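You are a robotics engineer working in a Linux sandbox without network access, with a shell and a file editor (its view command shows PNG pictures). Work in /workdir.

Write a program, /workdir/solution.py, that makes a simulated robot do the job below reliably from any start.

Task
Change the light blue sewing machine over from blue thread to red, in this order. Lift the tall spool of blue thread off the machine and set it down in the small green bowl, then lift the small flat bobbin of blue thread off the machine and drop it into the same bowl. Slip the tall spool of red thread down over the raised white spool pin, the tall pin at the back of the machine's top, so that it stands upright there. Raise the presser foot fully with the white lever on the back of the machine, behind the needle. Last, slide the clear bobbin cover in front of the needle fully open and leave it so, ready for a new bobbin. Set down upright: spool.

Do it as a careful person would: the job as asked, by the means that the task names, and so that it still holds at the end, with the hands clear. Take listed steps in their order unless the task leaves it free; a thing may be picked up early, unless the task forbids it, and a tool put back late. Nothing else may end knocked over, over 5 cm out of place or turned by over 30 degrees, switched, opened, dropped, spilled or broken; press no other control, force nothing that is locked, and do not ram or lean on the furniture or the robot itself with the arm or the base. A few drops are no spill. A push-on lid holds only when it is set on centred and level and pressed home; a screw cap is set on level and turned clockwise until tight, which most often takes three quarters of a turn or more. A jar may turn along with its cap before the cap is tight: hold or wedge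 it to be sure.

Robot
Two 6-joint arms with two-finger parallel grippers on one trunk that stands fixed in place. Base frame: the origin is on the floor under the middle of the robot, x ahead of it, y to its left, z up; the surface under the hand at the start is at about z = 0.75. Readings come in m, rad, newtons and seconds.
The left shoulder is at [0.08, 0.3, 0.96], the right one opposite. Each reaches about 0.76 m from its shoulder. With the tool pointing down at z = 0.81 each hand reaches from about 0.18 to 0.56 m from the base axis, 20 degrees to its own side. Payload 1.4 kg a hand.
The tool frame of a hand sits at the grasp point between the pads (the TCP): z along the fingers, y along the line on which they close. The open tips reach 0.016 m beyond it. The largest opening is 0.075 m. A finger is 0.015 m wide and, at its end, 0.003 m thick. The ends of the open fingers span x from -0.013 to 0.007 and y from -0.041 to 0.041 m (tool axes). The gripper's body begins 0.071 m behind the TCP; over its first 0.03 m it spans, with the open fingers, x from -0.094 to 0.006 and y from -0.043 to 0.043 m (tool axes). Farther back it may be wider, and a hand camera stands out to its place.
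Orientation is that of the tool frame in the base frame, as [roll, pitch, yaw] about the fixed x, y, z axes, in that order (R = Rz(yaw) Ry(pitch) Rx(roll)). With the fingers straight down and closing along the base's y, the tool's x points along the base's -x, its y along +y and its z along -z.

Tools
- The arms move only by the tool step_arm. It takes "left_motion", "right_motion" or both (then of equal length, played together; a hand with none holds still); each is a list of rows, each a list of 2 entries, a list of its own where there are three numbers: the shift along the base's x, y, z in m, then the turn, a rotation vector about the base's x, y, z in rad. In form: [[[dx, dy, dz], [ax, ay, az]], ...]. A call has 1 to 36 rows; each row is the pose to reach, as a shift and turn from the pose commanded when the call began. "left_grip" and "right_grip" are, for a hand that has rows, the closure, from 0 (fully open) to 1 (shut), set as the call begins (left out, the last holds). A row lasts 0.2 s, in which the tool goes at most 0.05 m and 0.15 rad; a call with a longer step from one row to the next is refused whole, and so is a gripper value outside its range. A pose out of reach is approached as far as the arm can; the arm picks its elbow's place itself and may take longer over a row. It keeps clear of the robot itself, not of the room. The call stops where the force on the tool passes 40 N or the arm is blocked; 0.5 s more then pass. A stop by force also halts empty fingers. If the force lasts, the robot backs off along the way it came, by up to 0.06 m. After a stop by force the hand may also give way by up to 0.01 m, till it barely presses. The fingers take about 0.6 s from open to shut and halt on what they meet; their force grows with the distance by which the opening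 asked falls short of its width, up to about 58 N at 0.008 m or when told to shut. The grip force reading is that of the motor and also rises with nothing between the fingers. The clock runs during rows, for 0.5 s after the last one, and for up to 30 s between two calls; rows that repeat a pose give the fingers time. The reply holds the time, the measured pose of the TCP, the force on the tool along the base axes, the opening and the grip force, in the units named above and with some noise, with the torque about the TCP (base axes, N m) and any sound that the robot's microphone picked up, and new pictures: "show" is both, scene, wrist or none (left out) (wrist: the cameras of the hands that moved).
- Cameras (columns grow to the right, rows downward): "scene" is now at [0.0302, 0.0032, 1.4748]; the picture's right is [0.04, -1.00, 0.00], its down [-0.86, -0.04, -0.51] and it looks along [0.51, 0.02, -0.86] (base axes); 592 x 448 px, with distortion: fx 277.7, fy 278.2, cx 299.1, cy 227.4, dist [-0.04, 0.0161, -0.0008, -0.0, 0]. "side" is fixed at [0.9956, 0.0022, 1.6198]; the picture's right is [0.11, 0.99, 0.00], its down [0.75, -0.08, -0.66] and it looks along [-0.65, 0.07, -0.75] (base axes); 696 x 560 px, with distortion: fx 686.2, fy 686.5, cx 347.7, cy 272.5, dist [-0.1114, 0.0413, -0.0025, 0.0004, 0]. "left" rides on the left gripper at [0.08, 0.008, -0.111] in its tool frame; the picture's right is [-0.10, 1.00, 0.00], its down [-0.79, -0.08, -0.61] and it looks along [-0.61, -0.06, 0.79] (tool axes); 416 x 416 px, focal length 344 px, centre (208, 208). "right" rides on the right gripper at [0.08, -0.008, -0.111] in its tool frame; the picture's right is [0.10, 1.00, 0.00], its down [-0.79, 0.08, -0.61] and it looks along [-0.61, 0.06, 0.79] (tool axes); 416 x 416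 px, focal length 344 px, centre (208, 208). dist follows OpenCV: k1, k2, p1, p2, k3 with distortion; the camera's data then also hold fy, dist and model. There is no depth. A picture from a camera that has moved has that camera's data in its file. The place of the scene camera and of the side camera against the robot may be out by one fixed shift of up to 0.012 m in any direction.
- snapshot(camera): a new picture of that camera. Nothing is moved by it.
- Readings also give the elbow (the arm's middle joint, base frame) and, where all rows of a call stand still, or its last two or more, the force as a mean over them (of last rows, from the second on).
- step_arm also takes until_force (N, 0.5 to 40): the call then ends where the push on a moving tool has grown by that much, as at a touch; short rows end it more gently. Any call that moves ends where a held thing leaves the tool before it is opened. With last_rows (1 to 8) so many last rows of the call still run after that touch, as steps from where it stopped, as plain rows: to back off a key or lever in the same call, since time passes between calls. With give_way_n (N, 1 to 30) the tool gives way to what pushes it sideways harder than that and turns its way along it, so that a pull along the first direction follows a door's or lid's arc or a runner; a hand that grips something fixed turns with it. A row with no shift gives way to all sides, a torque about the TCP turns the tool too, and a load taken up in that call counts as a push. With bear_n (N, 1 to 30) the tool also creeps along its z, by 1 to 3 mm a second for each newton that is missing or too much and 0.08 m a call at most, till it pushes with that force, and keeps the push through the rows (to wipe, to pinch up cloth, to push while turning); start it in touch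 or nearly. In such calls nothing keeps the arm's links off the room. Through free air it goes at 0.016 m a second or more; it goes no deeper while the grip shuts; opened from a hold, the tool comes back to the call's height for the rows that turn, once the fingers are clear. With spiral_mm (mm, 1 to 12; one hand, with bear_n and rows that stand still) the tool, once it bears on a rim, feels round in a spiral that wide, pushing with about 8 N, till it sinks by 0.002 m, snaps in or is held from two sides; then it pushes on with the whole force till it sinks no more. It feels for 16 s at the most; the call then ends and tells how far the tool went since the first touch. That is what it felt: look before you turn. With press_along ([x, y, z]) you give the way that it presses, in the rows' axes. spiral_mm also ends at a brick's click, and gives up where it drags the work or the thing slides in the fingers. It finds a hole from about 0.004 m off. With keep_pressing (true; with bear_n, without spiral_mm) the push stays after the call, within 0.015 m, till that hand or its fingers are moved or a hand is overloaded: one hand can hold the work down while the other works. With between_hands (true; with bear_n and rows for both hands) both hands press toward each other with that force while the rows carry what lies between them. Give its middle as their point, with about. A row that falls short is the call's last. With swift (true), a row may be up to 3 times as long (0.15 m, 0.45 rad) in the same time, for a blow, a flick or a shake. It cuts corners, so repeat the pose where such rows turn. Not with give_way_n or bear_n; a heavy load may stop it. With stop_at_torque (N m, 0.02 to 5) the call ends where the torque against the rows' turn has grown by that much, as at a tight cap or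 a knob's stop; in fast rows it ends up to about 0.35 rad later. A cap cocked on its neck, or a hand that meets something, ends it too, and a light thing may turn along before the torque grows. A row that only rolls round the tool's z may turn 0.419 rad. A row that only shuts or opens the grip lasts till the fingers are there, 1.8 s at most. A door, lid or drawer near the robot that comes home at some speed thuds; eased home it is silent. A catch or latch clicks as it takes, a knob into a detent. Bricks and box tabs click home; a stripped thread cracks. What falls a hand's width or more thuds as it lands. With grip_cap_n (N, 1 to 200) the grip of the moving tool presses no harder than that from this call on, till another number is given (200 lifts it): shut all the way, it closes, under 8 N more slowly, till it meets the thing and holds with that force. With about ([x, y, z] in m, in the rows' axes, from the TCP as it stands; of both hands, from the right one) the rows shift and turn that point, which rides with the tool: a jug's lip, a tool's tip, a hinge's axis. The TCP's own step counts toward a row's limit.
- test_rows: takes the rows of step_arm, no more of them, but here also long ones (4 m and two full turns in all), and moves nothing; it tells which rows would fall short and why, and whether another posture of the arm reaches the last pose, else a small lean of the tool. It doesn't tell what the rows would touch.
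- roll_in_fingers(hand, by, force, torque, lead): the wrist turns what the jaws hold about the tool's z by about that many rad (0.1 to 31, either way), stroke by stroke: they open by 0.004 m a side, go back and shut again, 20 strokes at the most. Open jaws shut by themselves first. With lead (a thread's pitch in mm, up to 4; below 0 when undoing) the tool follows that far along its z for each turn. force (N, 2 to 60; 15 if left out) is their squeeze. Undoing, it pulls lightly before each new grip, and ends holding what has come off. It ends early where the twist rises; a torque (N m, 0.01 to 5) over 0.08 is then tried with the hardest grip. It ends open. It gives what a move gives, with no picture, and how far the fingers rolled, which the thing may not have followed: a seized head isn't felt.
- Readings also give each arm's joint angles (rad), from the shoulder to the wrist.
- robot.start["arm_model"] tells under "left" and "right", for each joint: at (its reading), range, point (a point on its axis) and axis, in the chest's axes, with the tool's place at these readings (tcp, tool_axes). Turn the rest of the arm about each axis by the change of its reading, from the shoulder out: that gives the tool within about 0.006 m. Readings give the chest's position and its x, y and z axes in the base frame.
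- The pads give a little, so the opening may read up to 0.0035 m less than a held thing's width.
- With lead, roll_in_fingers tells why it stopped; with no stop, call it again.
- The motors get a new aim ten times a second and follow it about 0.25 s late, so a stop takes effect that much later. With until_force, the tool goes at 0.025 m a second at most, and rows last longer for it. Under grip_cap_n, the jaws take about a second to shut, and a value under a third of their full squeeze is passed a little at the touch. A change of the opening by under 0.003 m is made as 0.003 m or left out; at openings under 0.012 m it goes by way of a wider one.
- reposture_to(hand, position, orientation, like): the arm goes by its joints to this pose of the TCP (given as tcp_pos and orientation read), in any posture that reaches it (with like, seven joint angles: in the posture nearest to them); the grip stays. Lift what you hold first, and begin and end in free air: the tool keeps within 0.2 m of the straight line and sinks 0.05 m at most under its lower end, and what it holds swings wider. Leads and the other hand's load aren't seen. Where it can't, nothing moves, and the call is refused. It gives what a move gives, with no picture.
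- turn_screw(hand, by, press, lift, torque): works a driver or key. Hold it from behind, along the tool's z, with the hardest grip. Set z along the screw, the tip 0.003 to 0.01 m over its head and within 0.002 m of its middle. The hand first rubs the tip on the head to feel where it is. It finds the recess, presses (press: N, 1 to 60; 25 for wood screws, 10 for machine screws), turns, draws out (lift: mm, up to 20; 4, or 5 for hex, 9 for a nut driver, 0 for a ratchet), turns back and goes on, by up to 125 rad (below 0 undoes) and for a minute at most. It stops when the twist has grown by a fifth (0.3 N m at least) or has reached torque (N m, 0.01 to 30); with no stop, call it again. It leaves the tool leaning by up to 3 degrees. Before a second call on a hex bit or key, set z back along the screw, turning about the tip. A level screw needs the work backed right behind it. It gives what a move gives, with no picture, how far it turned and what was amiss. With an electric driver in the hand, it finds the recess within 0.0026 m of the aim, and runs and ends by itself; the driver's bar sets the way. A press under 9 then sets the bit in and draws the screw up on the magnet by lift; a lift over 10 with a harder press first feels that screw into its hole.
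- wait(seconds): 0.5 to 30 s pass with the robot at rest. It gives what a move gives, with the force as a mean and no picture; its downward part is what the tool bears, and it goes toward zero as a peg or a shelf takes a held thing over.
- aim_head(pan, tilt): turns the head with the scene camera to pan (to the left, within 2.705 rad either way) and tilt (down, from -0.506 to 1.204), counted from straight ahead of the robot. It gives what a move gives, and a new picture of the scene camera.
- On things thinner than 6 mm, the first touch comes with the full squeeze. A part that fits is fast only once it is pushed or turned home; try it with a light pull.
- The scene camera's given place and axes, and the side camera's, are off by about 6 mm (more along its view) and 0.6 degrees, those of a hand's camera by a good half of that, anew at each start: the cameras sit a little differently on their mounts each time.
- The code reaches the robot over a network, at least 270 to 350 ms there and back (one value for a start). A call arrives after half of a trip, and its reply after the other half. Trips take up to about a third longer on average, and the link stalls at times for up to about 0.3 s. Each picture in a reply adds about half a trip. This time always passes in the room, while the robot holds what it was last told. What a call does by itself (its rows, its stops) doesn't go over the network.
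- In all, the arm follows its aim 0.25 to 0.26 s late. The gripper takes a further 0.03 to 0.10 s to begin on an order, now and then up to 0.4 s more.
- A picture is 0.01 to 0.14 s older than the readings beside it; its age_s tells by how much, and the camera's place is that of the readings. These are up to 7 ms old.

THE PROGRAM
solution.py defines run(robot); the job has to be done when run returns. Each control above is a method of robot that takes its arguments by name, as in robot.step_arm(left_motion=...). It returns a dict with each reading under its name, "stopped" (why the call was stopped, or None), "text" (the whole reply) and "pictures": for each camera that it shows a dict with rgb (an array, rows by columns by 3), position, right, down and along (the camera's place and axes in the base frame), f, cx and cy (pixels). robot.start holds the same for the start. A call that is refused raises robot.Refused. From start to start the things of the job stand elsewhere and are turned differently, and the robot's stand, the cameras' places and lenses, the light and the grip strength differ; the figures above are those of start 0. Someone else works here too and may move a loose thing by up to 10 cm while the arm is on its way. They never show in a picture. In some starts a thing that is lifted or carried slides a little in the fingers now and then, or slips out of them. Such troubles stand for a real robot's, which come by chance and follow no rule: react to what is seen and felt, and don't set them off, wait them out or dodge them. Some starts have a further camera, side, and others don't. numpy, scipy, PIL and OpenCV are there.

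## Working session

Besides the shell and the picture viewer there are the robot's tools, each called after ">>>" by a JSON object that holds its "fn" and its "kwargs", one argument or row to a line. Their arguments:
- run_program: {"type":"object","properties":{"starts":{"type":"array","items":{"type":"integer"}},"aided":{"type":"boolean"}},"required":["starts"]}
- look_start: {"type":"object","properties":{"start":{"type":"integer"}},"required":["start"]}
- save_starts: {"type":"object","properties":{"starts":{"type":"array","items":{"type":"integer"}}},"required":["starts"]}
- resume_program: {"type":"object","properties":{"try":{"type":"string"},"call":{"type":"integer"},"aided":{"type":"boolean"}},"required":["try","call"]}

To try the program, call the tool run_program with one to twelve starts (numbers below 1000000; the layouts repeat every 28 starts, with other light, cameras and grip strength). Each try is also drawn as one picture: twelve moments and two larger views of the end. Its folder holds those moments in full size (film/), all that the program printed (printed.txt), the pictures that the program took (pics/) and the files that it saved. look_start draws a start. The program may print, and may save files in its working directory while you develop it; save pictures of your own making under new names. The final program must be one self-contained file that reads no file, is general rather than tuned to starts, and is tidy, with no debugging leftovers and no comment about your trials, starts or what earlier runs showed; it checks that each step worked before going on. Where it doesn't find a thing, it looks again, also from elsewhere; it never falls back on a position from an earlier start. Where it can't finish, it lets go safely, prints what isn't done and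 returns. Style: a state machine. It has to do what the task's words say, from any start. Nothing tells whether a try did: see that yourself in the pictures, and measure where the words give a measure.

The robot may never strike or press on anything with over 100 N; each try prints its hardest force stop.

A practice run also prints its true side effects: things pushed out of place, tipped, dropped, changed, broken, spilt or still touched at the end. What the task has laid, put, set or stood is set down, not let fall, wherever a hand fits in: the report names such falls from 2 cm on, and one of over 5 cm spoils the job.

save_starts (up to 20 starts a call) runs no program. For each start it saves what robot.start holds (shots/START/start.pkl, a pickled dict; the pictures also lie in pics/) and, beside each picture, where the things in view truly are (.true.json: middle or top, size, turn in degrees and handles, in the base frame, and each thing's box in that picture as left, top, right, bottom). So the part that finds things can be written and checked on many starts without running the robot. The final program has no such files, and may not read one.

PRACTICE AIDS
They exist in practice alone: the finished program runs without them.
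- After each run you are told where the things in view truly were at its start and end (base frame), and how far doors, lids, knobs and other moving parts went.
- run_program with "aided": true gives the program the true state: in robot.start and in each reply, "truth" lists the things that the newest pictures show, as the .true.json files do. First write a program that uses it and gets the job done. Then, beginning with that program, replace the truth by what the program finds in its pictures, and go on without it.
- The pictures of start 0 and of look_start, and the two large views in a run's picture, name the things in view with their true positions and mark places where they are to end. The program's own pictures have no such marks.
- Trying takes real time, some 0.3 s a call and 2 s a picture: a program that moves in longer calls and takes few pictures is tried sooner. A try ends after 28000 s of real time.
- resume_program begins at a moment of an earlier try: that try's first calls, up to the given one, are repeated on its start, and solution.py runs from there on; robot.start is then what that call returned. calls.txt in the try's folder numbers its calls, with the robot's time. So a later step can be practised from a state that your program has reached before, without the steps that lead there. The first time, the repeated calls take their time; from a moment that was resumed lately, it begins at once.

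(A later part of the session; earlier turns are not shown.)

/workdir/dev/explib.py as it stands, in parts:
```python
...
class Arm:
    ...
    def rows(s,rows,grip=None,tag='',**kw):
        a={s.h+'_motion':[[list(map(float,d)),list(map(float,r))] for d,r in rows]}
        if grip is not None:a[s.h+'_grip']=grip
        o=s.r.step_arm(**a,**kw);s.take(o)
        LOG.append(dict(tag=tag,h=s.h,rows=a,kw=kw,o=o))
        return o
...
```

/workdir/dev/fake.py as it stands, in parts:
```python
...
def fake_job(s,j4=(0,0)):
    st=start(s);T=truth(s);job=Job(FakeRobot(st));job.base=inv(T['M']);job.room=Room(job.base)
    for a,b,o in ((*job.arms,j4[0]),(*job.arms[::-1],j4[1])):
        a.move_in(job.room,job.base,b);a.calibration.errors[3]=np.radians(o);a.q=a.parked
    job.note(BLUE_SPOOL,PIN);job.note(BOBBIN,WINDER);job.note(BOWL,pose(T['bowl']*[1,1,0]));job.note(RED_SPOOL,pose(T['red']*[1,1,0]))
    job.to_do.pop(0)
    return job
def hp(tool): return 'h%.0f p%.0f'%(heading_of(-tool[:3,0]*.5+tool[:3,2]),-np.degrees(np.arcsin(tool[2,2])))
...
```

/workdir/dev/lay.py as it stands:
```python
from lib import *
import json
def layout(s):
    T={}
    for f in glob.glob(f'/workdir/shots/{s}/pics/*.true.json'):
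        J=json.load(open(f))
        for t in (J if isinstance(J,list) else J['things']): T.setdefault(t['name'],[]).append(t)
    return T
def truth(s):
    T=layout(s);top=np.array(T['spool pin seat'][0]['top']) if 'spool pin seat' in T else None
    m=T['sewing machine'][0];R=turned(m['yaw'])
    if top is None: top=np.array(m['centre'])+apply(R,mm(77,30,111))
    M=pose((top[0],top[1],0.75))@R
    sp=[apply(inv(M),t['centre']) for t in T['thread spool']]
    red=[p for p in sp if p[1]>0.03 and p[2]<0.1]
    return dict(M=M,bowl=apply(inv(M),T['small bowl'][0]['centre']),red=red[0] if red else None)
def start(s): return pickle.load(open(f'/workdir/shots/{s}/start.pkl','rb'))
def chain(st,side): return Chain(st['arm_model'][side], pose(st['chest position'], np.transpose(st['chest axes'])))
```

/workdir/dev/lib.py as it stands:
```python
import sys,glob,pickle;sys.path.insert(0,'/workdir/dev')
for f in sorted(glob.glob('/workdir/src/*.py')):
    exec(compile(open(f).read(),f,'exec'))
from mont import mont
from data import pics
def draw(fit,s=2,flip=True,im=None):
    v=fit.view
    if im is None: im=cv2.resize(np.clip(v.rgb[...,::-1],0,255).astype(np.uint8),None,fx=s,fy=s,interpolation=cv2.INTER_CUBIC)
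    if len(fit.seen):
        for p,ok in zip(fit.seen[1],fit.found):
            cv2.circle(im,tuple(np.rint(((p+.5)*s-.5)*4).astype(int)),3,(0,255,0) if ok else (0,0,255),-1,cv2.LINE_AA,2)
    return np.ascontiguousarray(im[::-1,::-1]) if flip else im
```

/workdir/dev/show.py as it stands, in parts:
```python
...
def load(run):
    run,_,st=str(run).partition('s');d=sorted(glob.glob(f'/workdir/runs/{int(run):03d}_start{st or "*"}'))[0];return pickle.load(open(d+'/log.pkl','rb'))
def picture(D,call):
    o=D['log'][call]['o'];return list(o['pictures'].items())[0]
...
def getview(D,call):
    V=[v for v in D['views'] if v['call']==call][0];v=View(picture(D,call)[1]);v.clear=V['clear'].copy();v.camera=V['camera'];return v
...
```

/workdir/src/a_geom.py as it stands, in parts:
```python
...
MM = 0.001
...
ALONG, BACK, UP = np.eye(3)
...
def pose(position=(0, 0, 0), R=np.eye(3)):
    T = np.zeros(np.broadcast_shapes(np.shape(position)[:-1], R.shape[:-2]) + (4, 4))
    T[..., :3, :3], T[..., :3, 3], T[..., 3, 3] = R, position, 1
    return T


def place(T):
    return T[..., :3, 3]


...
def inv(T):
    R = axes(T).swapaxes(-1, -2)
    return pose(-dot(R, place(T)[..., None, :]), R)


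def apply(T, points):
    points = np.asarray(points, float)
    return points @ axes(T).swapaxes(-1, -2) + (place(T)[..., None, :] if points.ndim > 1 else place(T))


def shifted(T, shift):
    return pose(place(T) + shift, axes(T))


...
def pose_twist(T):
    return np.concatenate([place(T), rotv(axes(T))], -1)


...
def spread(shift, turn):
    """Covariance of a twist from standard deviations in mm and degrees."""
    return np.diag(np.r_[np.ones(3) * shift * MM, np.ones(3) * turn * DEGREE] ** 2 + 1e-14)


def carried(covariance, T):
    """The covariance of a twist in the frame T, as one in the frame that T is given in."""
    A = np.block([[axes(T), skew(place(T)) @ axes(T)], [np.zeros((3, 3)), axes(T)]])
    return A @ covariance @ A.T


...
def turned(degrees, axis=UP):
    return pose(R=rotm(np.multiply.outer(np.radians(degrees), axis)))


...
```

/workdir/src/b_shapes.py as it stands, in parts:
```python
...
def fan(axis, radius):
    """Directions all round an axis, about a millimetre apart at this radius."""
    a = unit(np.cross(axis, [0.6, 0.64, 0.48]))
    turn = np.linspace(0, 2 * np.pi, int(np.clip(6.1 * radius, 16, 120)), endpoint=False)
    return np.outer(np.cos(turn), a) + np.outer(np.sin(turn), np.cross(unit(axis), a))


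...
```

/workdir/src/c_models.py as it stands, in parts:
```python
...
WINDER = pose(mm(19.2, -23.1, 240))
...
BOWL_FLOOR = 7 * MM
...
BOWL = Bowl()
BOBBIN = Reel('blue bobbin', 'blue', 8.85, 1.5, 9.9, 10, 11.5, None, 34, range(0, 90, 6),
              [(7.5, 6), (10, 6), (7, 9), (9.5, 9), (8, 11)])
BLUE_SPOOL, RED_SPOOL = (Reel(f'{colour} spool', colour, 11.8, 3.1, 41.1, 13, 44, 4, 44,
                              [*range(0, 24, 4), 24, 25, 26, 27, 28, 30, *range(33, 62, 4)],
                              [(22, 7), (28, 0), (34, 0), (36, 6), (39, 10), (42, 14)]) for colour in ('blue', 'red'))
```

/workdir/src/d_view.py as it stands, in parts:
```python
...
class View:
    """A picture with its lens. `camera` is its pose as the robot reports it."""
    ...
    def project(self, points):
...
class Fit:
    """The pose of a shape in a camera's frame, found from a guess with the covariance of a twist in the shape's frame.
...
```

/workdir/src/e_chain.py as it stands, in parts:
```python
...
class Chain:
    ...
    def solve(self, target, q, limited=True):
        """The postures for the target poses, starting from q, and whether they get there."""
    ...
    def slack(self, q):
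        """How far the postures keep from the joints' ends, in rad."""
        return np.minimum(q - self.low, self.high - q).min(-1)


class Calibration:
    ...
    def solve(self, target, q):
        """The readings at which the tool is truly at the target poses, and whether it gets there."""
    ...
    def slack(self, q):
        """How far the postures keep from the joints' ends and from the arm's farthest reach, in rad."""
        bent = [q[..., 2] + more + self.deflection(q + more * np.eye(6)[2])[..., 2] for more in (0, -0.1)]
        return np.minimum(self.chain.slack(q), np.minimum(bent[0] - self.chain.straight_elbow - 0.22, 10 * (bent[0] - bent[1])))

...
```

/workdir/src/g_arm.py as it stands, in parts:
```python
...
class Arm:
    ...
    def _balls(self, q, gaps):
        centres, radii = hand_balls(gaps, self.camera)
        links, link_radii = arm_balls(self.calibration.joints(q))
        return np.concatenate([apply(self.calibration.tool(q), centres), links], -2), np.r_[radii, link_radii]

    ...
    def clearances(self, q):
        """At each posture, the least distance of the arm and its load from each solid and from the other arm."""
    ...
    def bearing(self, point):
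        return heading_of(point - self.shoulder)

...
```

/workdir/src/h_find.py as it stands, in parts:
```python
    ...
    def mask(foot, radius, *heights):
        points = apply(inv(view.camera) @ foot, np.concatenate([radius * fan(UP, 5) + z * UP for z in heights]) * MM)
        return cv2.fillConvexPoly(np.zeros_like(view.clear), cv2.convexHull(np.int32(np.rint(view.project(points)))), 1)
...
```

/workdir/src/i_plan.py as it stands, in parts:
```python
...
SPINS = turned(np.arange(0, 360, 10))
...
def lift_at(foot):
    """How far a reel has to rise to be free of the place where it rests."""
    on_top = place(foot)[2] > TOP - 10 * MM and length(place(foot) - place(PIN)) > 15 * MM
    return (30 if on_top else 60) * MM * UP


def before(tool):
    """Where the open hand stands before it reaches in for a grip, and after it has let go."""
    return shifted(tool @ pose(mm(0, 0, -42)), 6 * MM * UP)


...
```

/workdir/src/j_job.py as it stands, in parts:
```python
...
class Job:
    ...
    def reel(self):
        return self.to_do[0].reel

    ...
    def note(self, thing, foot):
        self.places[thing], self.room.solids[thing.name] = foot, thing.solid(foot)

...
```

View /tmp/m.png

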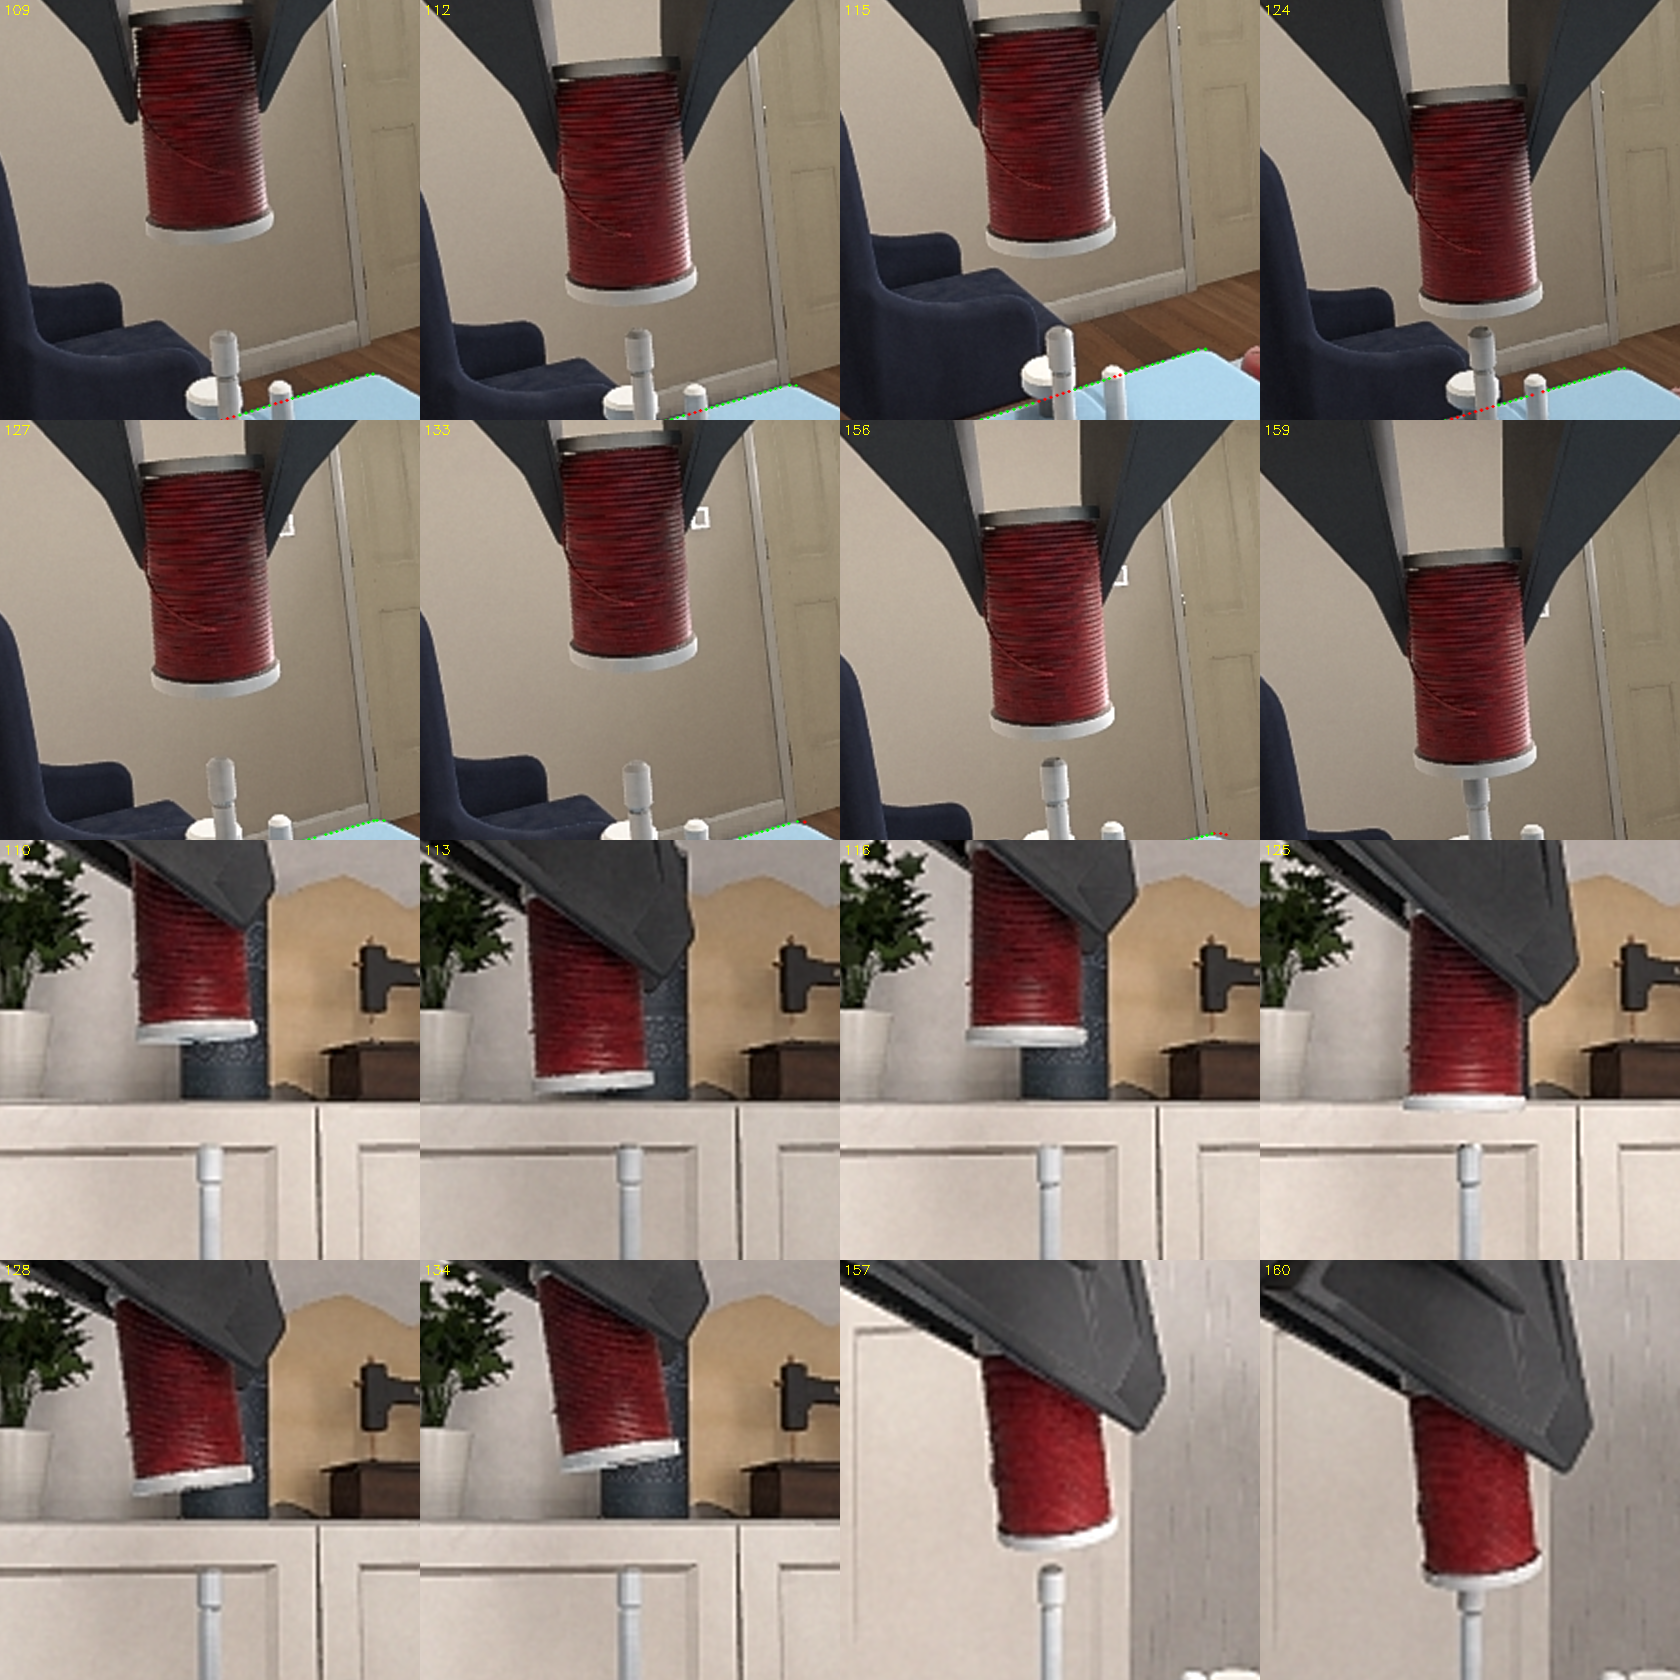

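```bash
cd /workdir/dev && cat > /tmp/t.py <<'EOF'
from show import *
# real slides: compare the held reel's outline in the holder's own camera through each carry
out=[]
for d in sorted(glob.glob('/workdir/runs/0[23][0-9]_start*')):
    if not os.path.exists(d+'/log.pkl'): continue
    D=pickle.load(open(d+'/log.pkl','rb'));eps=[];prev={}
    for V in D['views']:
        if V.get('held') is None or not .022<V['gap']<.028: prev.pop(V['side'],None);continue
        v=View(picture(D,V['call'])[1]);T=inv(V['mount'])@V['held']
        hull=cv2.convexHull(np.int32(v.project(apply(T,np.concatenate([20*fan(UP,5)+z*UP for z in(-12,50)])*MM))))
        m=cv2.fillConvexPoly(np.zeros((416,416),np.uint8),hull,1)
        g=cv2.GaussianBlur(v.rgb,(0,0),1);g=np.log(g+20);g=g[...,0]-g[...,2]
        if V['side'] not in prev:
            T0=T;core=cv2.fillConvexPoly(np.zeros((416,416),np.uint8),cv2.convexHull(np.int32(v.project(apply(T,np.concatenate([9*fan(UP,5)+z*UP for z in(6,38)])*MM)))),1)
            prev[V['side']]=dict(core=core,m=m,sgn=np.sign(np.median(g[core>0])),rows=[]);eps.append(prev[V['side']])
        E=prev[V['side']];s=g*E['sgn'];mask=((s>.55*np.median(s[E['core']>0]))&(E['m']>0)).astype(np.uint8)
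        n,lab=cv2.connectedComponents(cv2.morphologyEx(mask,cv2.MORPH_OPEN,np.ones((5,5))));k=np.bincount(lab[E['core']>0]).argmax();mask=lab==k
        cx=int(np.nonzero(E['core'])[1].mean());ys=np.nonzero(mask[:,cx-6:cx+6].mean(1)>.5)[0]
        E['rows'].append((V['call'],ys.min(),ys.max()) if len(ys) else (V['call'],0,0))
    for E in eps:
        r=np.array(E['rows'])
        if len(r)>1: out.append((d[14:],len(r),np.ptp(r[:,1]),np.ptp(r[:,2]),r))
print(len(out))
for o in out:
    if o[2]>3 and o[3]>3: print(o[:4],o[4][:8].tolist())
EOF
python < /tmp/t.py
```

```text
184
('022_start1', 2, np.int64(6), np.int64(6)) [[75, 119, 225], [78, 113, 219]]
('023_start1', 2, np.int64(6), np.int64(8)) [[71, 122, 225], [74, 116, 217]]
('024_start12', 6, np.int64(14), np.int64(12)) [[152, 128, 232], [158, 114, 221], [161, 114, 220], [164, 114, 220], [167, 114, 221], [170, 114, 220]]
('025_start19', 7, np.int64(8), np.int64(5)) [[128, 124, 215], [134, 117, 210], [137, 117, 210], [140, 117, 210], [143, 117, 210], [146, 116, 211], [150, 117, 211]]
('028_start73', 2, np.int64(10), np.int64(10)) [[47, 90, 194], [50, 80, 184]]
('032_start55', 2, np.int64(8), np.int64(7)) [[126, 91, 184], [129, 83, 177]]
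('032_start69', 14, np.int64(9), np.int64(8)) [[125, 80, 186], [131, 80, 186], [134, 80, 186], [137, 80, 186], [140, 80, 186], [143, 80, 186], [146, 80, 186], [149, 71, 178]]
('032_start70', 2, np.int64(14), np.int64(10)) [[49, 135, 224], [52, 121, 214]]
('032_start82', 2, np.int64(17), np.int64(17)) [[47, 91, 191], [50, 74, 174]]
('032_start84', 2, np.int64(9), np.int64(8)) [[45, 111, 215], [48, 102, 207]]
```

```bash
cd /workdir/dev && cat fake.py; timeout 550 python fake.py 4 0,-1,-3,3 2>&1 | tail; grep -v "glide" ../runs/032_start60/out.txt | sed -n '/Done: stand/,$p' | head -20 | cut -c1-200
```

```text
from lay import *
import time
np.set_printoptions(linewidth=200, suppress=True, precision=1)
class FakeRobot:
    Refused=KeyError
    def __init__(s,st): s.start=st
def fake_job(s,j4=(0,0)):
    st=start(s);T=truth(s);job=Job(FakeRobot(st));job.base=inv(T['M']);job.room=Room(job.base)
    for a,b,o in ((*job.arms,j4[0]),(*job.arms[::-1],j4[1])):
        a.move_in(job.room,job.base,b);a.calibration.errors[3]=np.radians(o);a.q=a.parked
    job.note(BLUE_SPOOL,PIN);job.note(BOBBIN,WINDER);job.note(BOWL,pose(T['bowl']*[1,1,0]));job.note(RED_SPOOL,pose(T['red']*[1,1,0]))
    job.to_do.pop(0)
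    return job
def hp(tool): return 'h%.0f p%.0f'%(heading_of(-tool[:3,0]*.5+tool[:3,2]),-np.degrees(np.arcsin(tool[2,2])))
def plan(job):
    t=time.time();reel=job.reel;foot=job.places[reel]
    takes=[ways(arm,reel,alike(reel,foot),reel.grips) for arm in job.arms]
    take=np.array([w.cost for w in takes])+reel.insecurity
    cost=job.costs(job.destination,take);direct=cost.min();tag='direct'
    if cost.min()>7:
        stand,onward=job.detours();via=take+stand+onward[:,None,None]
        if via.min()<direct: tag='via%d'%via.min((1,2)).argmin()
        cost=np.minimum(cost,via.min(0))
    side,grip=np.unravel_index(cost.argmin(),cost.shape)
    return '%s %s %.1f(%.1f) %s g%d %.0fs'%('LR'[side],tag,cost.min(),direct,hp(takes[side].tool[grip]),grip%(5 if reel is BOBBIN else 6),time.time()-t)
if __name__=='__main__':
  for s in map(int,sys.argv[1].split(',')):
    for j4 in map(float,sys.argv[2].split(',')):
        job=fake_job(s,(j4,j4));out=[plan(job)]
        job.note(BLUE_SPOOL,shifted(job.places[BOWL],BOWL_FLOOR*UP));job.to_do.pop(0);out.append(plan(job))
        del job.room.solids[BOBBIN.name];job.to_do.pop(0);out.append(plan(job))
        print(s,j4,' | '.join(out),flush=True)
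4 0.0 L direct 2.0(2.0) h-30 p41 g2 7s | L direct inf(inf) h0 p-0 g0 15s | L direct 1.8(1.8) h-40 p37 g2 3s
4 -1.0 L direct 2.0(2.0) h-30 p41 g2 6s | L direct inf(inf) h0 p-0 g0 17s | L direct 1.8(1.8) h-40 p37 g2 3s
4 -3.0 L direct 2.0(2.0) h-30 p41 g2 6s | L direct inf(inf) h0 p-0 g0 18s | L direct 1.8(1.8) h10 p37 g2 4s
4 3.0 L direct 1.9(1.9) h-30 p41 g2 5s | L direct inf(inf) h0 p-0 g0 18s | L direct 1.8(1.8) h-40 p37 g2 3s
Done: stand the blue spool in the bowl.
== FIND #61 t=211
  #64 l look 74 0.69 ok moved [-0.9 -0.1 -0.4 -0.   0.1  0.1] at [-62.  18. 329.] h-26 p61
    recognise blue bobbin 19 0.90 [ 16.7 -22.  239.8] guess [ 19.2 -23.1 240. ] 
== GRASP #64 t=224
GRASP: no hand can take the blue bobbin where it is
== RECOVER #64 t=313
== FIND #64 t=313
  #67 l look 86 0.77 ok moved [ 0.6 -0.1  0.6  0.  -0.  -0. ] at [-59.1  20.2 330. ] h-27 p61
    recognise blue bobbin 14 0.82 [ 18.1 -22.3 239.9] guess [ 19.2 -23.1 240. ] 
== GRASP #67 t=332
GRASP: no hand can take the blue bobbin where it is
== RECOVER #67 t=414
== FIND #67 t=414
  #70 l look 75 0.69 ok moved [ 0.1 -0.2  0.1 -0.  -0.  -0. ] at [-60.7  21.2 331.9] h-27 p60
    recognise blue bobbin 14 0.88 [ 18.7 -22.  239.9] guess [ 19.2 -23.1 240. ] 
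== GRASP #70 t=434
GRASP: no hand can take the blue bobbin where it is
== RECOVER #70 t=539
== FIND #70 t=539
```

```bash
cd /workdir/dev && cat > /tmp/t.py <<'EOF'
from fake import *
job=fake_job(4,(0,0));job.note(BLUE_SPOOL,shifted(job.places[BOWL],BOWL_FLOOR*UP));job.to_do.pop(0)
arm=job.arms[0];reel=BOBBIN;print(arm.shoulder*1e3, arm.bearing(place(WINDER)))
names=[n for n in job.room.solids if n not in('clutter',reel.name)]
tools=(WINDER@SPINS)@reel.grips[:,None]
st=np.stack([before(tools),tools,shifted(tools,lift_at(WINDER))],-3)
q,ok=arm.calibration.solve(st,arm.chain.rest);ok=ok.all(-1)
print(ok.sum());rows=[]
for g,s in zip(*np.nonzero(ok)):
    c=job.room.clearances(*arm._balls(q[g,s],[reel.opening,2*reel.radius]),('clutter',reel.name))
    k=np.unravel_index(c.argmin(),c.shape);c2=c.copy();c2[:,names.index('pin cap')]=1
    rows.append((c.min()*1e3,c2.min()*1e3,hp(tools[g,s]),g%5,k[0],names[k[1]],names[c2.min(0).argmin()],arm.calibration.slack(q[g,s]).min()))
for key in (0,1):
  for r in sorted(rows,key=lambda r:-r[key])[:12]: print('%.1f %.1f %s g%d st%d %s %s %.2f'%r)
  print()
EOF
python < /tmp/t.py
```

```text
[-431.3  238.9  210. ] -30.179606314291917
544
1.1 3.2 h20 p36 g4 st2 pin cap pin 0.27
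1.0 2.8 h20 p36 g2 st2 pin cap pin 0.28
0.5 0.9 h-40 p6 g2 st1 pin cap knob 0.71
0.3 0.3 h-50 p30 g4 st1 knob knob 1.00
0.1 0.1 h-50 p24 g4 st1 knob knob 1.00
0.1 0.1 h-50 p36 g4 st1 knob knob 0.83
-0.0 -0.0 h-50 p18 g4 st1 knob knob 1.00
-0.0 2.8 h20 p36 g3 st1 pin cap pin 0.26
-0.1 -0.1 h-50 p12 g4 st1 knob knob 0.87
-0.2 -0.2 h-50 p6 g4 st1 knob knob 0.77
-0.2 -0.2 h-50 p-0 g4 st1 knob knob 0.52
-0.3 2.2 h-40 p6 g4 st1 pin cap pin 0.71

1.1 3.2 h20 p36 g4 st2 pin cap pin 0.27
1.0 2.8 h20 p36 g2 st2 pin cap pin 0.28
-0.0 2.8 h20 p36 g3 st1 pin cap pin 0.26
-0.8 2.3 h-40 p12 g4 st2 pin cap pin 0.81
-0.9 2.2 h-40 p-0 g4 st1 pin cap pin 0.50
-0.3 2.2 h-40 p6 g4 st1 pin cap pin 0.71
-0.9 2.2 h-40 p18 g4 st2 pin cap pin 0.93
-0.5 1.7 h-40 p24 g4 st1 pin cap knob 1.00
-0.3 1.4 h20 p36 g0 st1 pin cap pin 0.28
-0.3 1.4 h20 p36 g1 st1 pin cap pin 0.26
-1.0 1.3 h-40 p24 g3 st1 pin cap knob 1.00
-0.9 1.2 h-40 p30 g3 st0 pin cap knob 1.00
```

```bash
cd /workdir/dev && cat > /tmp/t.py <<'EOF'
from fake import *
for j4,j5 in ((0,0),(-5,0),(5,0),(0,3),(0,-3),(-5,3),(5,-3)):
  job=fake_job(4,(j4,j4));job.note(BLUE_SPOOL,shifted(job.places[BOWL],BOWL_FLOOR*UP));job.to_do.pop(0)
  arm=job.arms[0];arm.calibration.errors[4]=np.radians(j5);reel=BOBBIN
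  names=[n for n in job.room.solids if n not in('clutter',reel.name)]
  tools=(WINDER@turned(np.r_[np.arange(-60,-30,5),np.arange(10,70,5)]))@reel.grips[:,None]
  st=np.stack([before(tools),tools,shifted(tools,lift_at(WINDER))],-3)
  q,ok=arm.calibration.solve(st,arm.chain.rest);ok=ok.all(-1)
  rows=[]
  for g,s in zip(*np.nonzero(ok)):
    c=job.room.clearances(*arm._balls(q[g,s],[reel.opening,2*reel.radius]),('clutter',reel.name))
    k=np.unravel_index(c.argmin(),c.shape);c2=c.copy();c2[:,names.index('pin cap')]=1
    rows.append((c.min()*1e3,c2.min()*1e3,hp(tools[g,s]),g%5,k[0],names[k[1]],names[c2.min(0).argmin()],arm.calibration.slack(q[g,s]).min(),np.round(q[g,s,1],2)))
  print(j4,j5)
  for r in sorted(rows,key=lambda r:-r[0])[:5]: print('   %.1f %.1f %s g%d st%d %s %s %.2f %s'%r)
print(arm.chain.low,arm.chain.high)
EOF
python < /tmp/t.py
```

```text
0 0
   2.3 4.4 h25 p36 g4 st2 pin cap pin 0.02 [-0.1  0.8  0.8  1.1  2.4  0.9]
   2.2 4.2 h25 p36 g3 st2 pin cap pin 0.01 [-0.1  0.8  0.8  1.1  2.4  0.9]
   2.1 2.9 h25 p36 g2 st1 pin cap top 0.04 [-0.1  0.8  0.8  1.   2.4  0.9]
   1.6 1.6 h25 p36 g0 st1 top top 0.05 [-0.1  0.8  0.8  1.   2.4  0.9]
   1.5 1.5 h-45 p18 g4 st1 knob knob 0.96 [-0.3  0.3  1.9 -0.3  1.2 -0.1]
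-5 0
   1.5 1.5 h-45 p18 g4 st1 knob knob 0.99 [-0.3  0.3  1.9 -0.2  1.3 -0.1]
   1.4 1.4 h-45 p12 g4 st1 knob knob 0.90 [-0.3  0.3  2.  -0.4  1.2 -0.1]
   1.4 1.4 h-45 p24 g4 st1 knob knob 0.98 [-0.3  0.3  1.7  0.   1.3 -0.1]
   1.4 1.4 h-45 p6 g4 st1 knob knob 0.80 [-0.3  0.4  2.  -0.6  1.2 -0. ]
   1.3 1.3 h-45 p-0 g4 st1 knob knob 0.60 [-0.3  0.4  2.1 -0.8  1.2  0. ]
5 0
   2.3 4.4 h25 p36 g4 st2 pin cap pin 0.10 [-0.1  0.7  1.   0.9  2.4  0.9]
   2.2 4.2 h25 p36 g3 st2 pin cap pin 0.09 [-0.1  0.7  1.   0.9  2.4  0.9]
   2.1 2.9 h25 p36 g2 st1 pin cap top 0.12 [-0.1  0.7  1.   0.9  2.4  0.9]
   1.6 1.6 h25 p36 g0 st1 top top 0.13 [-0.1  0.7  1.   0.9  2.4  0.9]
   1.5 1.5 h-45 p18 g4 st1 knob knob 0.91 [-0.4  0.2  2.  -0.4  1.2 -0.1]
0 3
   2.3 4.4 h25 p36 g4 st2 pin cap pin 0.01 [-0.1  0.8  0.8  1.   2.4  0.9]
   2.1 2.9 h25 p36 g2 st1 pin cap top 0.03 [-0.1  0.8  0.8  1.   2.4  0.9]
   1.6 1.6 h25 p36 g0 st1 top top 0.03 [-0.1  0.8  0.8  1.   2.4  0.9]
   1.5 1.5 h-45 p18 g4 st1 knob knob 0.98 [-0.4  0.3  1.9 -0.3  1.2 -0.1]
   1.4 1.4 h-45 p12 g4 st1 knob knob 0.86 [-0.4  0.3  2.  -0.5  1.1 -0.1]
0 -3
   2.3 4.4 h25 p36 g4 st2 pin cap pin 0.02 [-0.   0.8  0.8  1.1  2.5  1. ]
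   2.2 4.2 h25 p36 g3 st2 pin cap pin 0.01 [-0.   0.8  0.8  1.1  2.5  1. ]
   2.1 2.9 h25 p36 g2 st1 pin cap top 0.04 [-0.   0.8  0.8  1.1  2.5  1. ]
   1.6 1.6 h25 p36 g0 st1 top top 0.04 [-0.   0.8  0.8  1.1  2.5  1. ]
   1.5 1.5 h-45 p18 g4 st1 knob knob 0.94 [-0.3  0.2  1.9 -0.3  1.3 -0.1]
-5 3
   1.5 1.5 h-45 p18 g4 st1 knob knob 0.98 [-0.3  0.3  1.8 -0.2  1.2 -0.1]
   1.4 1.4 h-45 p12 g4 st1 knob knob 0.92 [-0.3  0.3  1.9 -0.4  1.2 -0.1]
   1.4 1.4 h-45 p24 g4 st1 knob knob 0.98 [-0.3  0.4  1.7  0.   1.2 -0.1]
   1.4 1.4 h-45 p6 g4 st1 knob knob 0.82 [-0.3  0.4  2.  -0.6  1.2 -0. ]
   1.3 1.3 h-45 p-0 g4 st1 knob knob 0.61 [-0.4  0.4  2.1 -0.8  1.2  0. ]
5 -3
   2.3 4.4 h25 p36 g4 st2 pin cap pin 0.10 [-0.   0.7  1.   0.9  2.5  1. ]
   2.2 4.2 h25 p36 g3 st2 pin cap pin 0.09 [-0.   0.7  1.   0.9  2.5  1. ]
   2.1 2.9 h25 p36 g2 st1 pin cap top 0.12 [-0.   0.7  1.   0.9  2.5  1. ]
   1.6 1.6 h25 p36 g0 st1 top top 0.13 [-0.1  0.7  1.   0.9  2.5  0.9]
   1.5 1.5 h-45 p18 g4 st1 knob knob 0.89 [-0.4  0.2  2.  -0.4  1.3 -0.1]
[-2.5 -1.5  0.5 -1.5  0.1 -2. ] [3.  2.  3.  1.5 3.1 2. ]
```

```bash
cd /workdir && for s in 82 85 86 87 55; do sed -n '/== OPEN_COVER/,$p' runs/032_start$s/out.txt | cut -c1-170; done; cd dev; cat > /tmp/t.py <<'EOF'
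from show import *
np.set_printoptions(linewidth=200, suppress=True, precision=1)
for s in (82,85,86,87,55):
    D=load('32s%d'%s);t=open('../runs/032_start%d/out.txt'%s).read();n=int(t.split('== OPEN_COVER #')[1].split()[0])
    print(s)
    for i in range(n+3,len(D['log'])-4):
        e=D['log'][i];k=[k for k in e['kw'] if k.endswith('_motion')][0];side=k[:-7];o=e['o']
        print('  ',i,side[0],len(e['kw'][k]),np.array(e['kw'][k][-1][0])*1e3,np.array(o[side+'_tcp_pos'])*1e3,o[side+'_contact_force'])
EOF
python < /tmp/t.py
```

```text
== OPEN_COVER #171 t=908
  #173 gap 0.0
  #176 r look 253 0.77 ok moved [ 0.6  0.9  1.  -0.4 -0.2  0. ] at [-150.7 -105.8   98.4] h80 p24
  #177 glide miss [-0.1  0.4  2.5  0.2 -0.4  0.2] q3 1.73
  #178 glide miss [ 0.2  1.6  4.8  0.6 -0.4  0.2] q3 1.74
  #183 glide miss [ 1.   0.5  2.3 -0.  -0.2 -0. ] q3 1.54
  #186 gap 75.0
  #187 r look 211 0.82 ok moved [-0.2  1.  -0.1  0.   0.   0.1] at [-205.3 -173.1  128.3] h41 p51
    opening 0.9833333333333334 [('presser foot lever', 54.9), ('bobbin cover', 0.0328)]
Done: slide the bobbin cover open.
== CLEAR_HANDS #187 t=944
== OPEN_COVER #181 t=930
  #183 gap 0.0
  #186 r look 221 0.67 ok moved [-0.1  0.7  0.6 -0.5 -0.3  0.3] at [-150.8 -106.    97.8] h80 p24
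  #187 glide miss [-1.6 -0.5  0.1  0.2  0.2  0.1] q3 1.82
  #188 glide miss [ 1.5  1.5  4.8  0.4 -0.5 -0. ] q3 1.83
  #193 glide miss [ 0.9 -0.4  0.4 -0.3 -0.   0. ] q3 1.69
  #196 gap 75.0
  #197 r look 202 0.80 ok moved [-0.3  0.1 -0.2  0.1  0.1  0.1] at [-208.4 -184.   126.5] h47 p51
    opening 0.9833333333333334 [('presser foot lever', 54.9), ('bobbin cover', 0.0329)]
Done: slide the bobbin cover open.
== CLEAR_HANDS #197 t=965
== OPEN_COVER #179 t=950
  #181 gap 0.0
  #184 r look 218 0.66 ok moved [ 1.3  0.7  0.5 -0.6 -0.4  0.3] at [-149.2 -106.    98.1] h80 p25
  #185 glide miss [-0.7  0.   0.7  0.3  0.2  0.1] q3 1.94
  #186 glide miss [ 2.4  1.   4.1  0.5 -1.1  0.1] q3 1.95
  #191 glide miss [ 1.2 -0.9  0.4 -0.1 -0.3 -0.3] q3 1.86
  #194 gap 75.0
  #195 r look 203 0.79 ok moved [-0.2  0.2  0.4  0.1 -0.   0. ] at [-205.5 -186.1  126.9] h47 p51
    opening 1.0 [('presser foot lever', 54.9), ('bobbin cover', 0.0333)]
Done: slide the bobbin cover open.
== CLEAR_HANDS #195 t=988
== OPEN_COVER #204 t=1141
  #206 gap 0.0
  #209 r look 238 0.67 ok moved [ 0.5 -0.1 -0.1 -0.1 -0.7  0.3] at [-149.6 -106.3   98.9] h80 p24
  #210 glide miss [-0.6 -0.8  0.9  0.4  0.1 -0.1] q3 1.66
  #211 glide miss [ 0.2  0.3  4.2  0.2 -1.1  0.3] q3 1.68
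  #218 glide miss [-0.5 -0.5  0.4  0.  -0.1  0.1] q3 1.43
  #221 gap 74.9
  #222 r look 253 0.87 ok moved [ 0.1  0.3  0.1  0.   0.  -0. ] at [-212.1 -179.2  130.4] h42 p51
    opening 1.0166666666666666 [('presser foot lever', 54.9), ('bobbin cover', 0.034)]
Done: slide the bobbin cover open.
== CLEAR_HANDS #222 t=1183
== OPEN_COVER #202 t=1048
  #204 gap 0.0
  #207 r look 207 0.64 ok moved [ 1.3 -0.2  0.5 -0.7 -0.5  0.2] at [-148.6 -106.7   96.2] h80 p25
  #208 glide miss [-0.7 -0.1  0.1  0.2 -0.   0.1] q3 1.51
  #209 glide miss [ 1.6  0.8  4.9  0.4 -0.6  0.2] q3 1.51
  #215 glide miss [ 1.1  1.  -1.8 -0.3 -0.2 -0. ] q3 1.46
  #218 gap 74.5
  #219 r look 193 0.77 ok moved [-0.2  0.7 -0.1  0.1  0.   0.1] at [-202.9 -190.6  125.8] h51 p51
    opening 1.0333333333333332 [('presser foot lever', 54.9), ('bobbin cover', 0.034)]
Done: slide the bobbin cover open.
== CLEAR_HANDS #219 t=1083
82
   174 r 17 [ 233.   114.9 -204.4] [ 507.  -187.2  847.9] [-4.3, 0.6, 0.6]
   175 r 8 [-3.1  2.3  2. ] [ 504.6 -185.2  845. ] [-2.0, 1.2, -1.6]
   176 r 1 [0. 0. 0.] [ 504.7 -185.2  845.1] [-2.3, 0.5, -0.7]
   177 r 5 [ -3.6  26.3 -20.2] [ 505.6 -159.5  835.6] [0.3, -1.3, 2.2]
   178 r 6 [ -1.   -0.4 -15.3] [ 506.4 -158.   825.7] [-2.4, -0.7, 3.1]
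   179 r 5 [  0.  -0. -12.] [ 511.3 -154.8  824.6] [-4.1, 0.7, 5.1]
   180 r 15 [  0.1 -52.7   0.1] [ 510.2 -202.5  824.7] [-3.6, 2.4, 5.7]
   181 r 3 [ 0.  -7.5  0. ] [ 507.3 -216.   812.9] [0.7, 1.1, 1.6]
   182 r 7 [-0.  0. 20.] [ 498.4 -215.8  814.2] [-0.3, -0.2, -3.2]
   183 r 5 [  1.  -13.6  22.8] [ 499.4 -230.3  836.8] [0.3, 0.1, -2.1]
   184 r 10 [-54.1 -21.   33.5] [ 449.3 -254.2  874.6] [3.2, -1.6, 1.0]
85
   184 r 16 [ 223.5  163.4 -198.7] [ 499.9 -140.7  854.3] [-7.2, 0.6, 1.4]
   185 r 8 [-1.3 -3.2  1.8] [ 497.4 -141.8  850.6] [0.3, 0.3, 0.0]
   186 r 1 [0. 0. 0.] [ 497.4 -141.8  850.6] [-0.1, 0.6, -1.5]
   187 r 5 [ -3.8  26.1 -19.9] [ 496.5 -116.7  839.2] [0.1, -2.1, 1.0]
   188 r 6 [  0.    0.4 -13.2] [ 499.7 -114.8  831.7] [3.0, -1.2, 1.6]
   189 r 5 [ -0.  -0. -12.] [ 506.2 -112.4  830.2] [-1.8, -0.2, 5.0]
   190 r 14 [  0.1 -51.9   0. ] [ 503.1 -159.3  830.5] [-4.2, 2.6, 4.8]
   191 r 3 [ 0.  -7.1  0. ] [ 500.7 -169.8  821.8] [-1.6, 1.9, 2.6]
   192 r 7 [ 0.  0. 20.] [ 491.5 -171.4  822.6] [0.3, 1.0, -2.0]
   193 r 5 [  1.  -13.1  24.3] [ 492.5 -186.8  843.3] [0.7, -0.6, -2.8]
   194 r 9 [-57.1 -28.3  26.4] [ 440.1 -215.7  877.5] [2.3, 0.2, 0.7]
86
   182 r 15 [ 220.3  169.3 -192.8] [ 497.2 -135.3  860. ] [-4.2, 1.6, 0.9]
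   183 r 8 [-1.3 -3.3  1.6] [ 494.6 -136.   856.6] [-1.6, 0.1, -0.7]
   184 r 1 [0. 0. 0.] [ 494.6 -136.   856.7] [-0.7, -0.1, -1.5]
   185 r 5 [ -5.5  27.2 -18. ] [ 492.6 -109.3  847.4] [0.3, -1.9, 1.4]
   186 r 6 [  0.4   0.  -12.9] [ 495.6 -108.2  839.1] [0.3, -1.2, 3.1]
   187 r 5 [  0.    0.1 -12. ] [ 499.6 -104.8  838.2] [0.7, -1.1, 5.9]
   188 r 15 [ -0.6 -52.2  -0.4] [ 495.2 -153.5  834.4] [-3.3, 1.7, 4.5]
   189 r 3 [-0.1 -7.8 -0.1] [ 494.2 -165.1  827.4] [-0.1, 1.4, 3.3]
   190 r 7 [-0.1 -0.1 20. ] [ 485.7 -167.2  829.2] [-0.5, 0.5, -2.4]
   191 r 5 [  0.4 -15.2  21.7] [ 487.  -183.9  848.6] [-0.1, 0.7, -2.6]
   192 r 9 [-48.5 -31.1  33.5] [ 442.5 -215.9  887.9] [2.8, -0.9, -0.2]
87
   207 r 18 [ 230.7  107.8 -202.9] [ 507.1 -193.1  851.3] [-1.8, 0.9, 1.2]
   208 r 8 [-3.   2.3  2.1] [ 503.5 -191.3  848.3] [-3.5, 1.7, 0.4]
   209 r 1 [0. 0. 0.] [ 503.6 -191.3  848.3] [-3.1, 1.6, 0.0]
   210 r 5 [ -4.5  26.2 -21.2] [ 502.8 -167.   835.5] [0.0, -0.8, 2.1]
   211 r 6 [  0.2   0.7 -13.7] [ 503.6 -165.9  826.6] [-2.3, 0.8, 3.8]
   212 r 5 [ -0.   0. -12.] [ 510.4 -161.6  825.4] [-2.7, 0.4, 6.0]
   213 r 15 [ -0.9 -52.6  -0.2] [ 509.  -210.1  827.7] [-4.0, 4.1, 4.9]
   214 r 3 [-0.1 -5.5 -0. ] [ 509.1 -214.3  828.1] [-4.2, 3.7, 5.6]
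   215 r 3 [-0.1 -4.  -0. ] [ 507.9 -214.5  827.8] [-3.3, 3.9, 5.9]
   216 r 3 [-0.1 -4.  -0. ] [ 500.8 -229.1  807. ] [-1.1, 1.8, 1.2]
   217 r 7 [ 0.  -0.1 20. ] [ 495.6 -228.7  817.8] [1.3, 0.0, -2.5]
   218 r 5 [  0.7 -15.2  23.7] [ 495.5 -243.9  839. ] [0.6, 0.1, -1.2]
   219 r 10 [-61.3 -13.5  30.5] [ 439.8 -260.8  875.5] [3.5, -1.6, 0.8]
55
   205 r 15 [ 276.   215.7 -201.9] [555.9 -89.7 850.6] [-7.1, -0.1, 0.7]
   206 r 8 [-0.5 -3.7  2.3] [551.6 -90.  846.5] [-1.9, 0.6, -1.4]
   207 r 1 [0. 0. 0.] [551.7 -90.1 846.4] [-2.3, 0.6, -1.1]
   208 r 5 [ -5.3  26.9 -20. ] [549.7 -63.5 836.5] [0.3, -1.1, 1.5]
   209 r 6 [ -0.1  -0.  -13. ] [552.  -62.7 829.3] [-2.3, -1.3, 3.2]
   210 r 5 [ -0.    0.1 -12. ] [557.8 -60.2 828.2] [-3.8, -0.5, 4.3]
   211 r 14 [ -0.1 -51.1  -0.3] [ 555.5 -101.8  827.5] [1.1, 1.3, 2.5]
   212 r 5 [ -0.  -12.   -0.1] [ 554.4 -112.9  827.6] [-1.2, 1.3, 3.3]
   213 r 3 [-0. -4. -0.] [ 551.6 -125.3  817.5] [1.1, 1.6, 1.2]
   214 r 7 [ 0.  -0.1 20. ] [ 544.  -127.1  816.3] [2.3, 0.4, -3.1]
   215 r 5 [  1.5 -12.8  22.7] [ 545.3 -141.1  834.5] [0.6, 1.3, -2.3]
   216 r 8 [-53.4 -30.6  31. ] [ 499.1 -172.   875.1] [3.9, 0.4, -1.3]
```

```bash
cd /workdir && grep -h "opening" runs/02[4-9]_start*/out.txt runs/03*_start*/out.txt | python -c "
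import sys,re,collections
c=collections.Counter()
for l in sys.stdin:
    m=re.search(r'opening (\S+)',l).group(1);cv=re.search(r\"cover', ([-\d.e]+)\",l);lv=re.search(r\"lever', ([-\d.e]+)\",l)
    c[(m[:5],cv and cv.group(1),lv and lv.group(1))]+=1
for k in sorted(c,key=str): print(k,c[k])
"
```

```text
('0.733', '0.0', '55.0') 2
('0.983', '0.0326', '54.9') 1
('0.983', '0.0328', '54.9') 1
('0.983', '0.0329', '54.9') 1
('0.983', '0.034', '54.9') 1
('1.0', '0.0', '55.0') 29
('1.0', '0.0333', '54.9') 1
('1.0', '0.034', '54.9') 12
('1.016', '0.0338', '54.9') 1
('1.016', '0.034', '54.9') 13
('1.033', '0.0', '55.0') 6
('1.033', '0.034', '54.9') 4
('None', '0.0', '55.0') 5
```

```bash
cd /workdir/dev && cat > /tmp/t.py <<'EOF'
from show import *
np.set_printoptions(linewidth=220, suppress=True, precision=1)
res=[]
for d in sorted(glob.glob('/workdir/runs/028_start*')+glob.glob('/workdir/runs/032_start*')):
    D=pickle.load(open(d+'/log.pkl','rb'));Vs=D['views'];taken={};rows=[]
    for i,V in enumerate(Vs):
        if V.get('held') is None or not .022<V['gap']<.028: taken.pop(V['side'],None);continue
        tk=taken.setdefault(V['side'],V['held'])
        if not(i+1<len(Vs) and Vs[i+1]['side']!=V['side'] and Vs[i+1]['call']==V['call']+1): continue
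        own,other=getview(D,V['call']),getview(D,Vs[i+1]['call'])
        axis=tk[:3,2];guess=pose(place(tk)*[1,0,1])@turned(np.degrees(np.arctan2(axis[0],axis[2])),BACK)
        piv=pose(place(inv(guess))[2]*UP)
        f=Fit(own,RED_SPOOL.shape,inv(V['mount'])@guess,carried(spread([1,.25,5],[.35,.5,.1]),piv))
        held=V['mount']@f.pose
        g=Fit(other,RED_SPOOL.shape,inv(other.camera)@V['tool']@held,carried(spread(3,[.5,5,.1]),piv))
        t=pose_twist(inv(guess)@held);u=pose_twist(inv(V['tool']@guess)@other.camera@g.pose)
        rows.append((t[0]*1e3,t[2]*1e3,t[4]*57.3,f.share*10,u[0]*1e3,u[2]*1e3,u[4]*57.3,g.share*10))
    if rows:
        r=np.array(rows);print(d[14:],len(r),'mean',r.mean(0),'sd',r.std(0),'min share',r[:,[3,7]].min(0),'swing',r[:,6].min().round(1),r[:,6].max().round(1),flush=True)
EOF
timeout 570 python < /tmp/t.py
```

```text
028_start28 10 mean [-1.  -0.2  0.2  7.8 -1.2  1.2  0.6  9.5] sd [0.1 0.  0.  0.1 0.2 0.2 0.4 0.4] min share [7.6 8.3] swing 0.2 1.8
028_start48 9 mean [-0.4 -0.2 -0.6  9.6 -2.9  1.   0.5  9.8] sd [0.1 0.  0.  0.3 0.1 0.1 0.5 0.4] min share [9. 9.] swing 0.2 1.7
028_start58 8 mean [ 0.   0.3  0.1  9.2  0.1  0.6  1.2 10. ] sd [0.1 0.  0.1 0.4 0.3 0.4 0.4 0. ] min share [ 8.1 10. ] swing 0.4 1.7
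028_start62 5 mean [ 0.7 -1.  -0.6  8.8  0.5  1.5 -1.2  7.5] sd [0.1 0.  0.  0.2 0.3 2.2 0.5 1.7] min share [8.6 5.6] swing -1.8 -0.5
028_start67 13 mean [-1.  -0.6  0.   9.3 -1.6 -1.3  0.4  9.3] sd [0.1 0.  0.1 0.2 0.2 0.2 0.2 0.4] min share [8.8 8.4] swing 0.1 0.7
028_start73 14 mean [-1.3 -1.  -0.5  9.2 -3.5 -0.9  0.2 10. ] sd [0.3 0.  0.  0.2 0.2 0.3 0.3 0. ] min share [ 8.6 10. ] swing -0.4 0.5
028_start75 15 mean [ 2.1 -1.2 -0.6  6.6  2.9 -0.4 -0.6  8.8] sd [0.1 0.  0.  0.2 0.2 0.2 0.4 0.6] min share [6.3 8. ] swing -1.3 0.1
028_start79 8 mean [ 0.2 -0.1 -0.3  9.1 -2.6 -0.4  0.9  9.2] sd [0.1 0.1 0.1 0.2 0.2 0.2 0.4 0.5] min share [8.7 8.6] swing 0.1 1.4
032_start55 8 mean [ 1.7  0.5 -0.6  9.4 -0.7  0.8 -0.2  9.3] sd [0.1 0.  0.  0.3 0.3 0.2 0.3 0.5] min share [8.6 8.3] swing -0.8 0.2
032_start69 20 mean [-0.8 -1.5 -0.3  8.  -1.7 -1.3  0.2 10. ] sd [0.6 1.4 0.4 1.2 0.6 1.5 0.7 0.1] min share [6.3 9.5] swing -0.9 1.7
032_start70 9 mean [ 0.3  0.2 -0.8  9.5 -0.5  1.2  0.3  8.9] sd [0.1 0.  0.  0.3 0.3 0.3 0.2 0.4] min share [8.9 7.8] swing -0.2 0.8
032_start80 4 mean [-0.2 -1.1 -0.7  9.4 -2.7 -1.2  0.4 10. ] sd [0.1 0.  0.  0.3 0.1 0.2 0.1 0. ] min share [ 8.9 10. ] swing 0.2 0.4
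032_start81 4 mean [-0.7 -0.2 -0.5  9.  -2.7 -2.1  0.2 10. ] sd [0.1 0.  0.  0.3 0.1 0.1 0.2 0. ] min share [ 8.6 10. ] swing -0.0 0.4
032_start82 4 mean [ 0.3 -0.9 -0.4  9.2  1.   0.2 -0.5  9.3] sd [0.1 0.  0.  0.3 0.1 0.2 0.5 0.4] min share [8.7 8.8] swing -1.2 0.0
032_start83 7 mean [-0.6 -0.8 -0.3  9.4 -2.6  0.9  0.3  9. ] sd [0.1 0.1 0.1 0.3 0.3 0.2 0.4 0.5] min share [8.9 8.3] swing -0.5 0.6
032_start84 23 mean [-0.4 -1.6  0.1  7.  -3.7 -0.2 -0.5  9.7] sd [0.6 1.  0.1 0.9 1.5 0.7 0.4 0.5] min share [5.4 7.9] swing -1.2 0.6
032_start85 7 mean [ 1.8  0.4 -0.8  9.6  0.2  0.5 -0.3 10. ] sd [0.1 0.  0.  0.1 0.1 0.3 0.3 0.1] min share [9.4 9.7] swing -0.8 0.2
032_start86 8 mean [ 0.3  0.1 -0.4  8.6 -1.4  0.3  0.4 10. ] sd [0.2 0.  0.  0.1 0.1 0.2 0.3 0. ] min share [ 8.3 10. ] swing -0.1 0.8
032_start87 8 mean [ 0.6  0.3 -1.1  9.7 -1.7 -0.6 -0.   9.5] sd [0.1 0.1 0.  0.1 0.1 0.2 0.2 0.5] min share [9.4 8.5] swing -0.2 0.4
```

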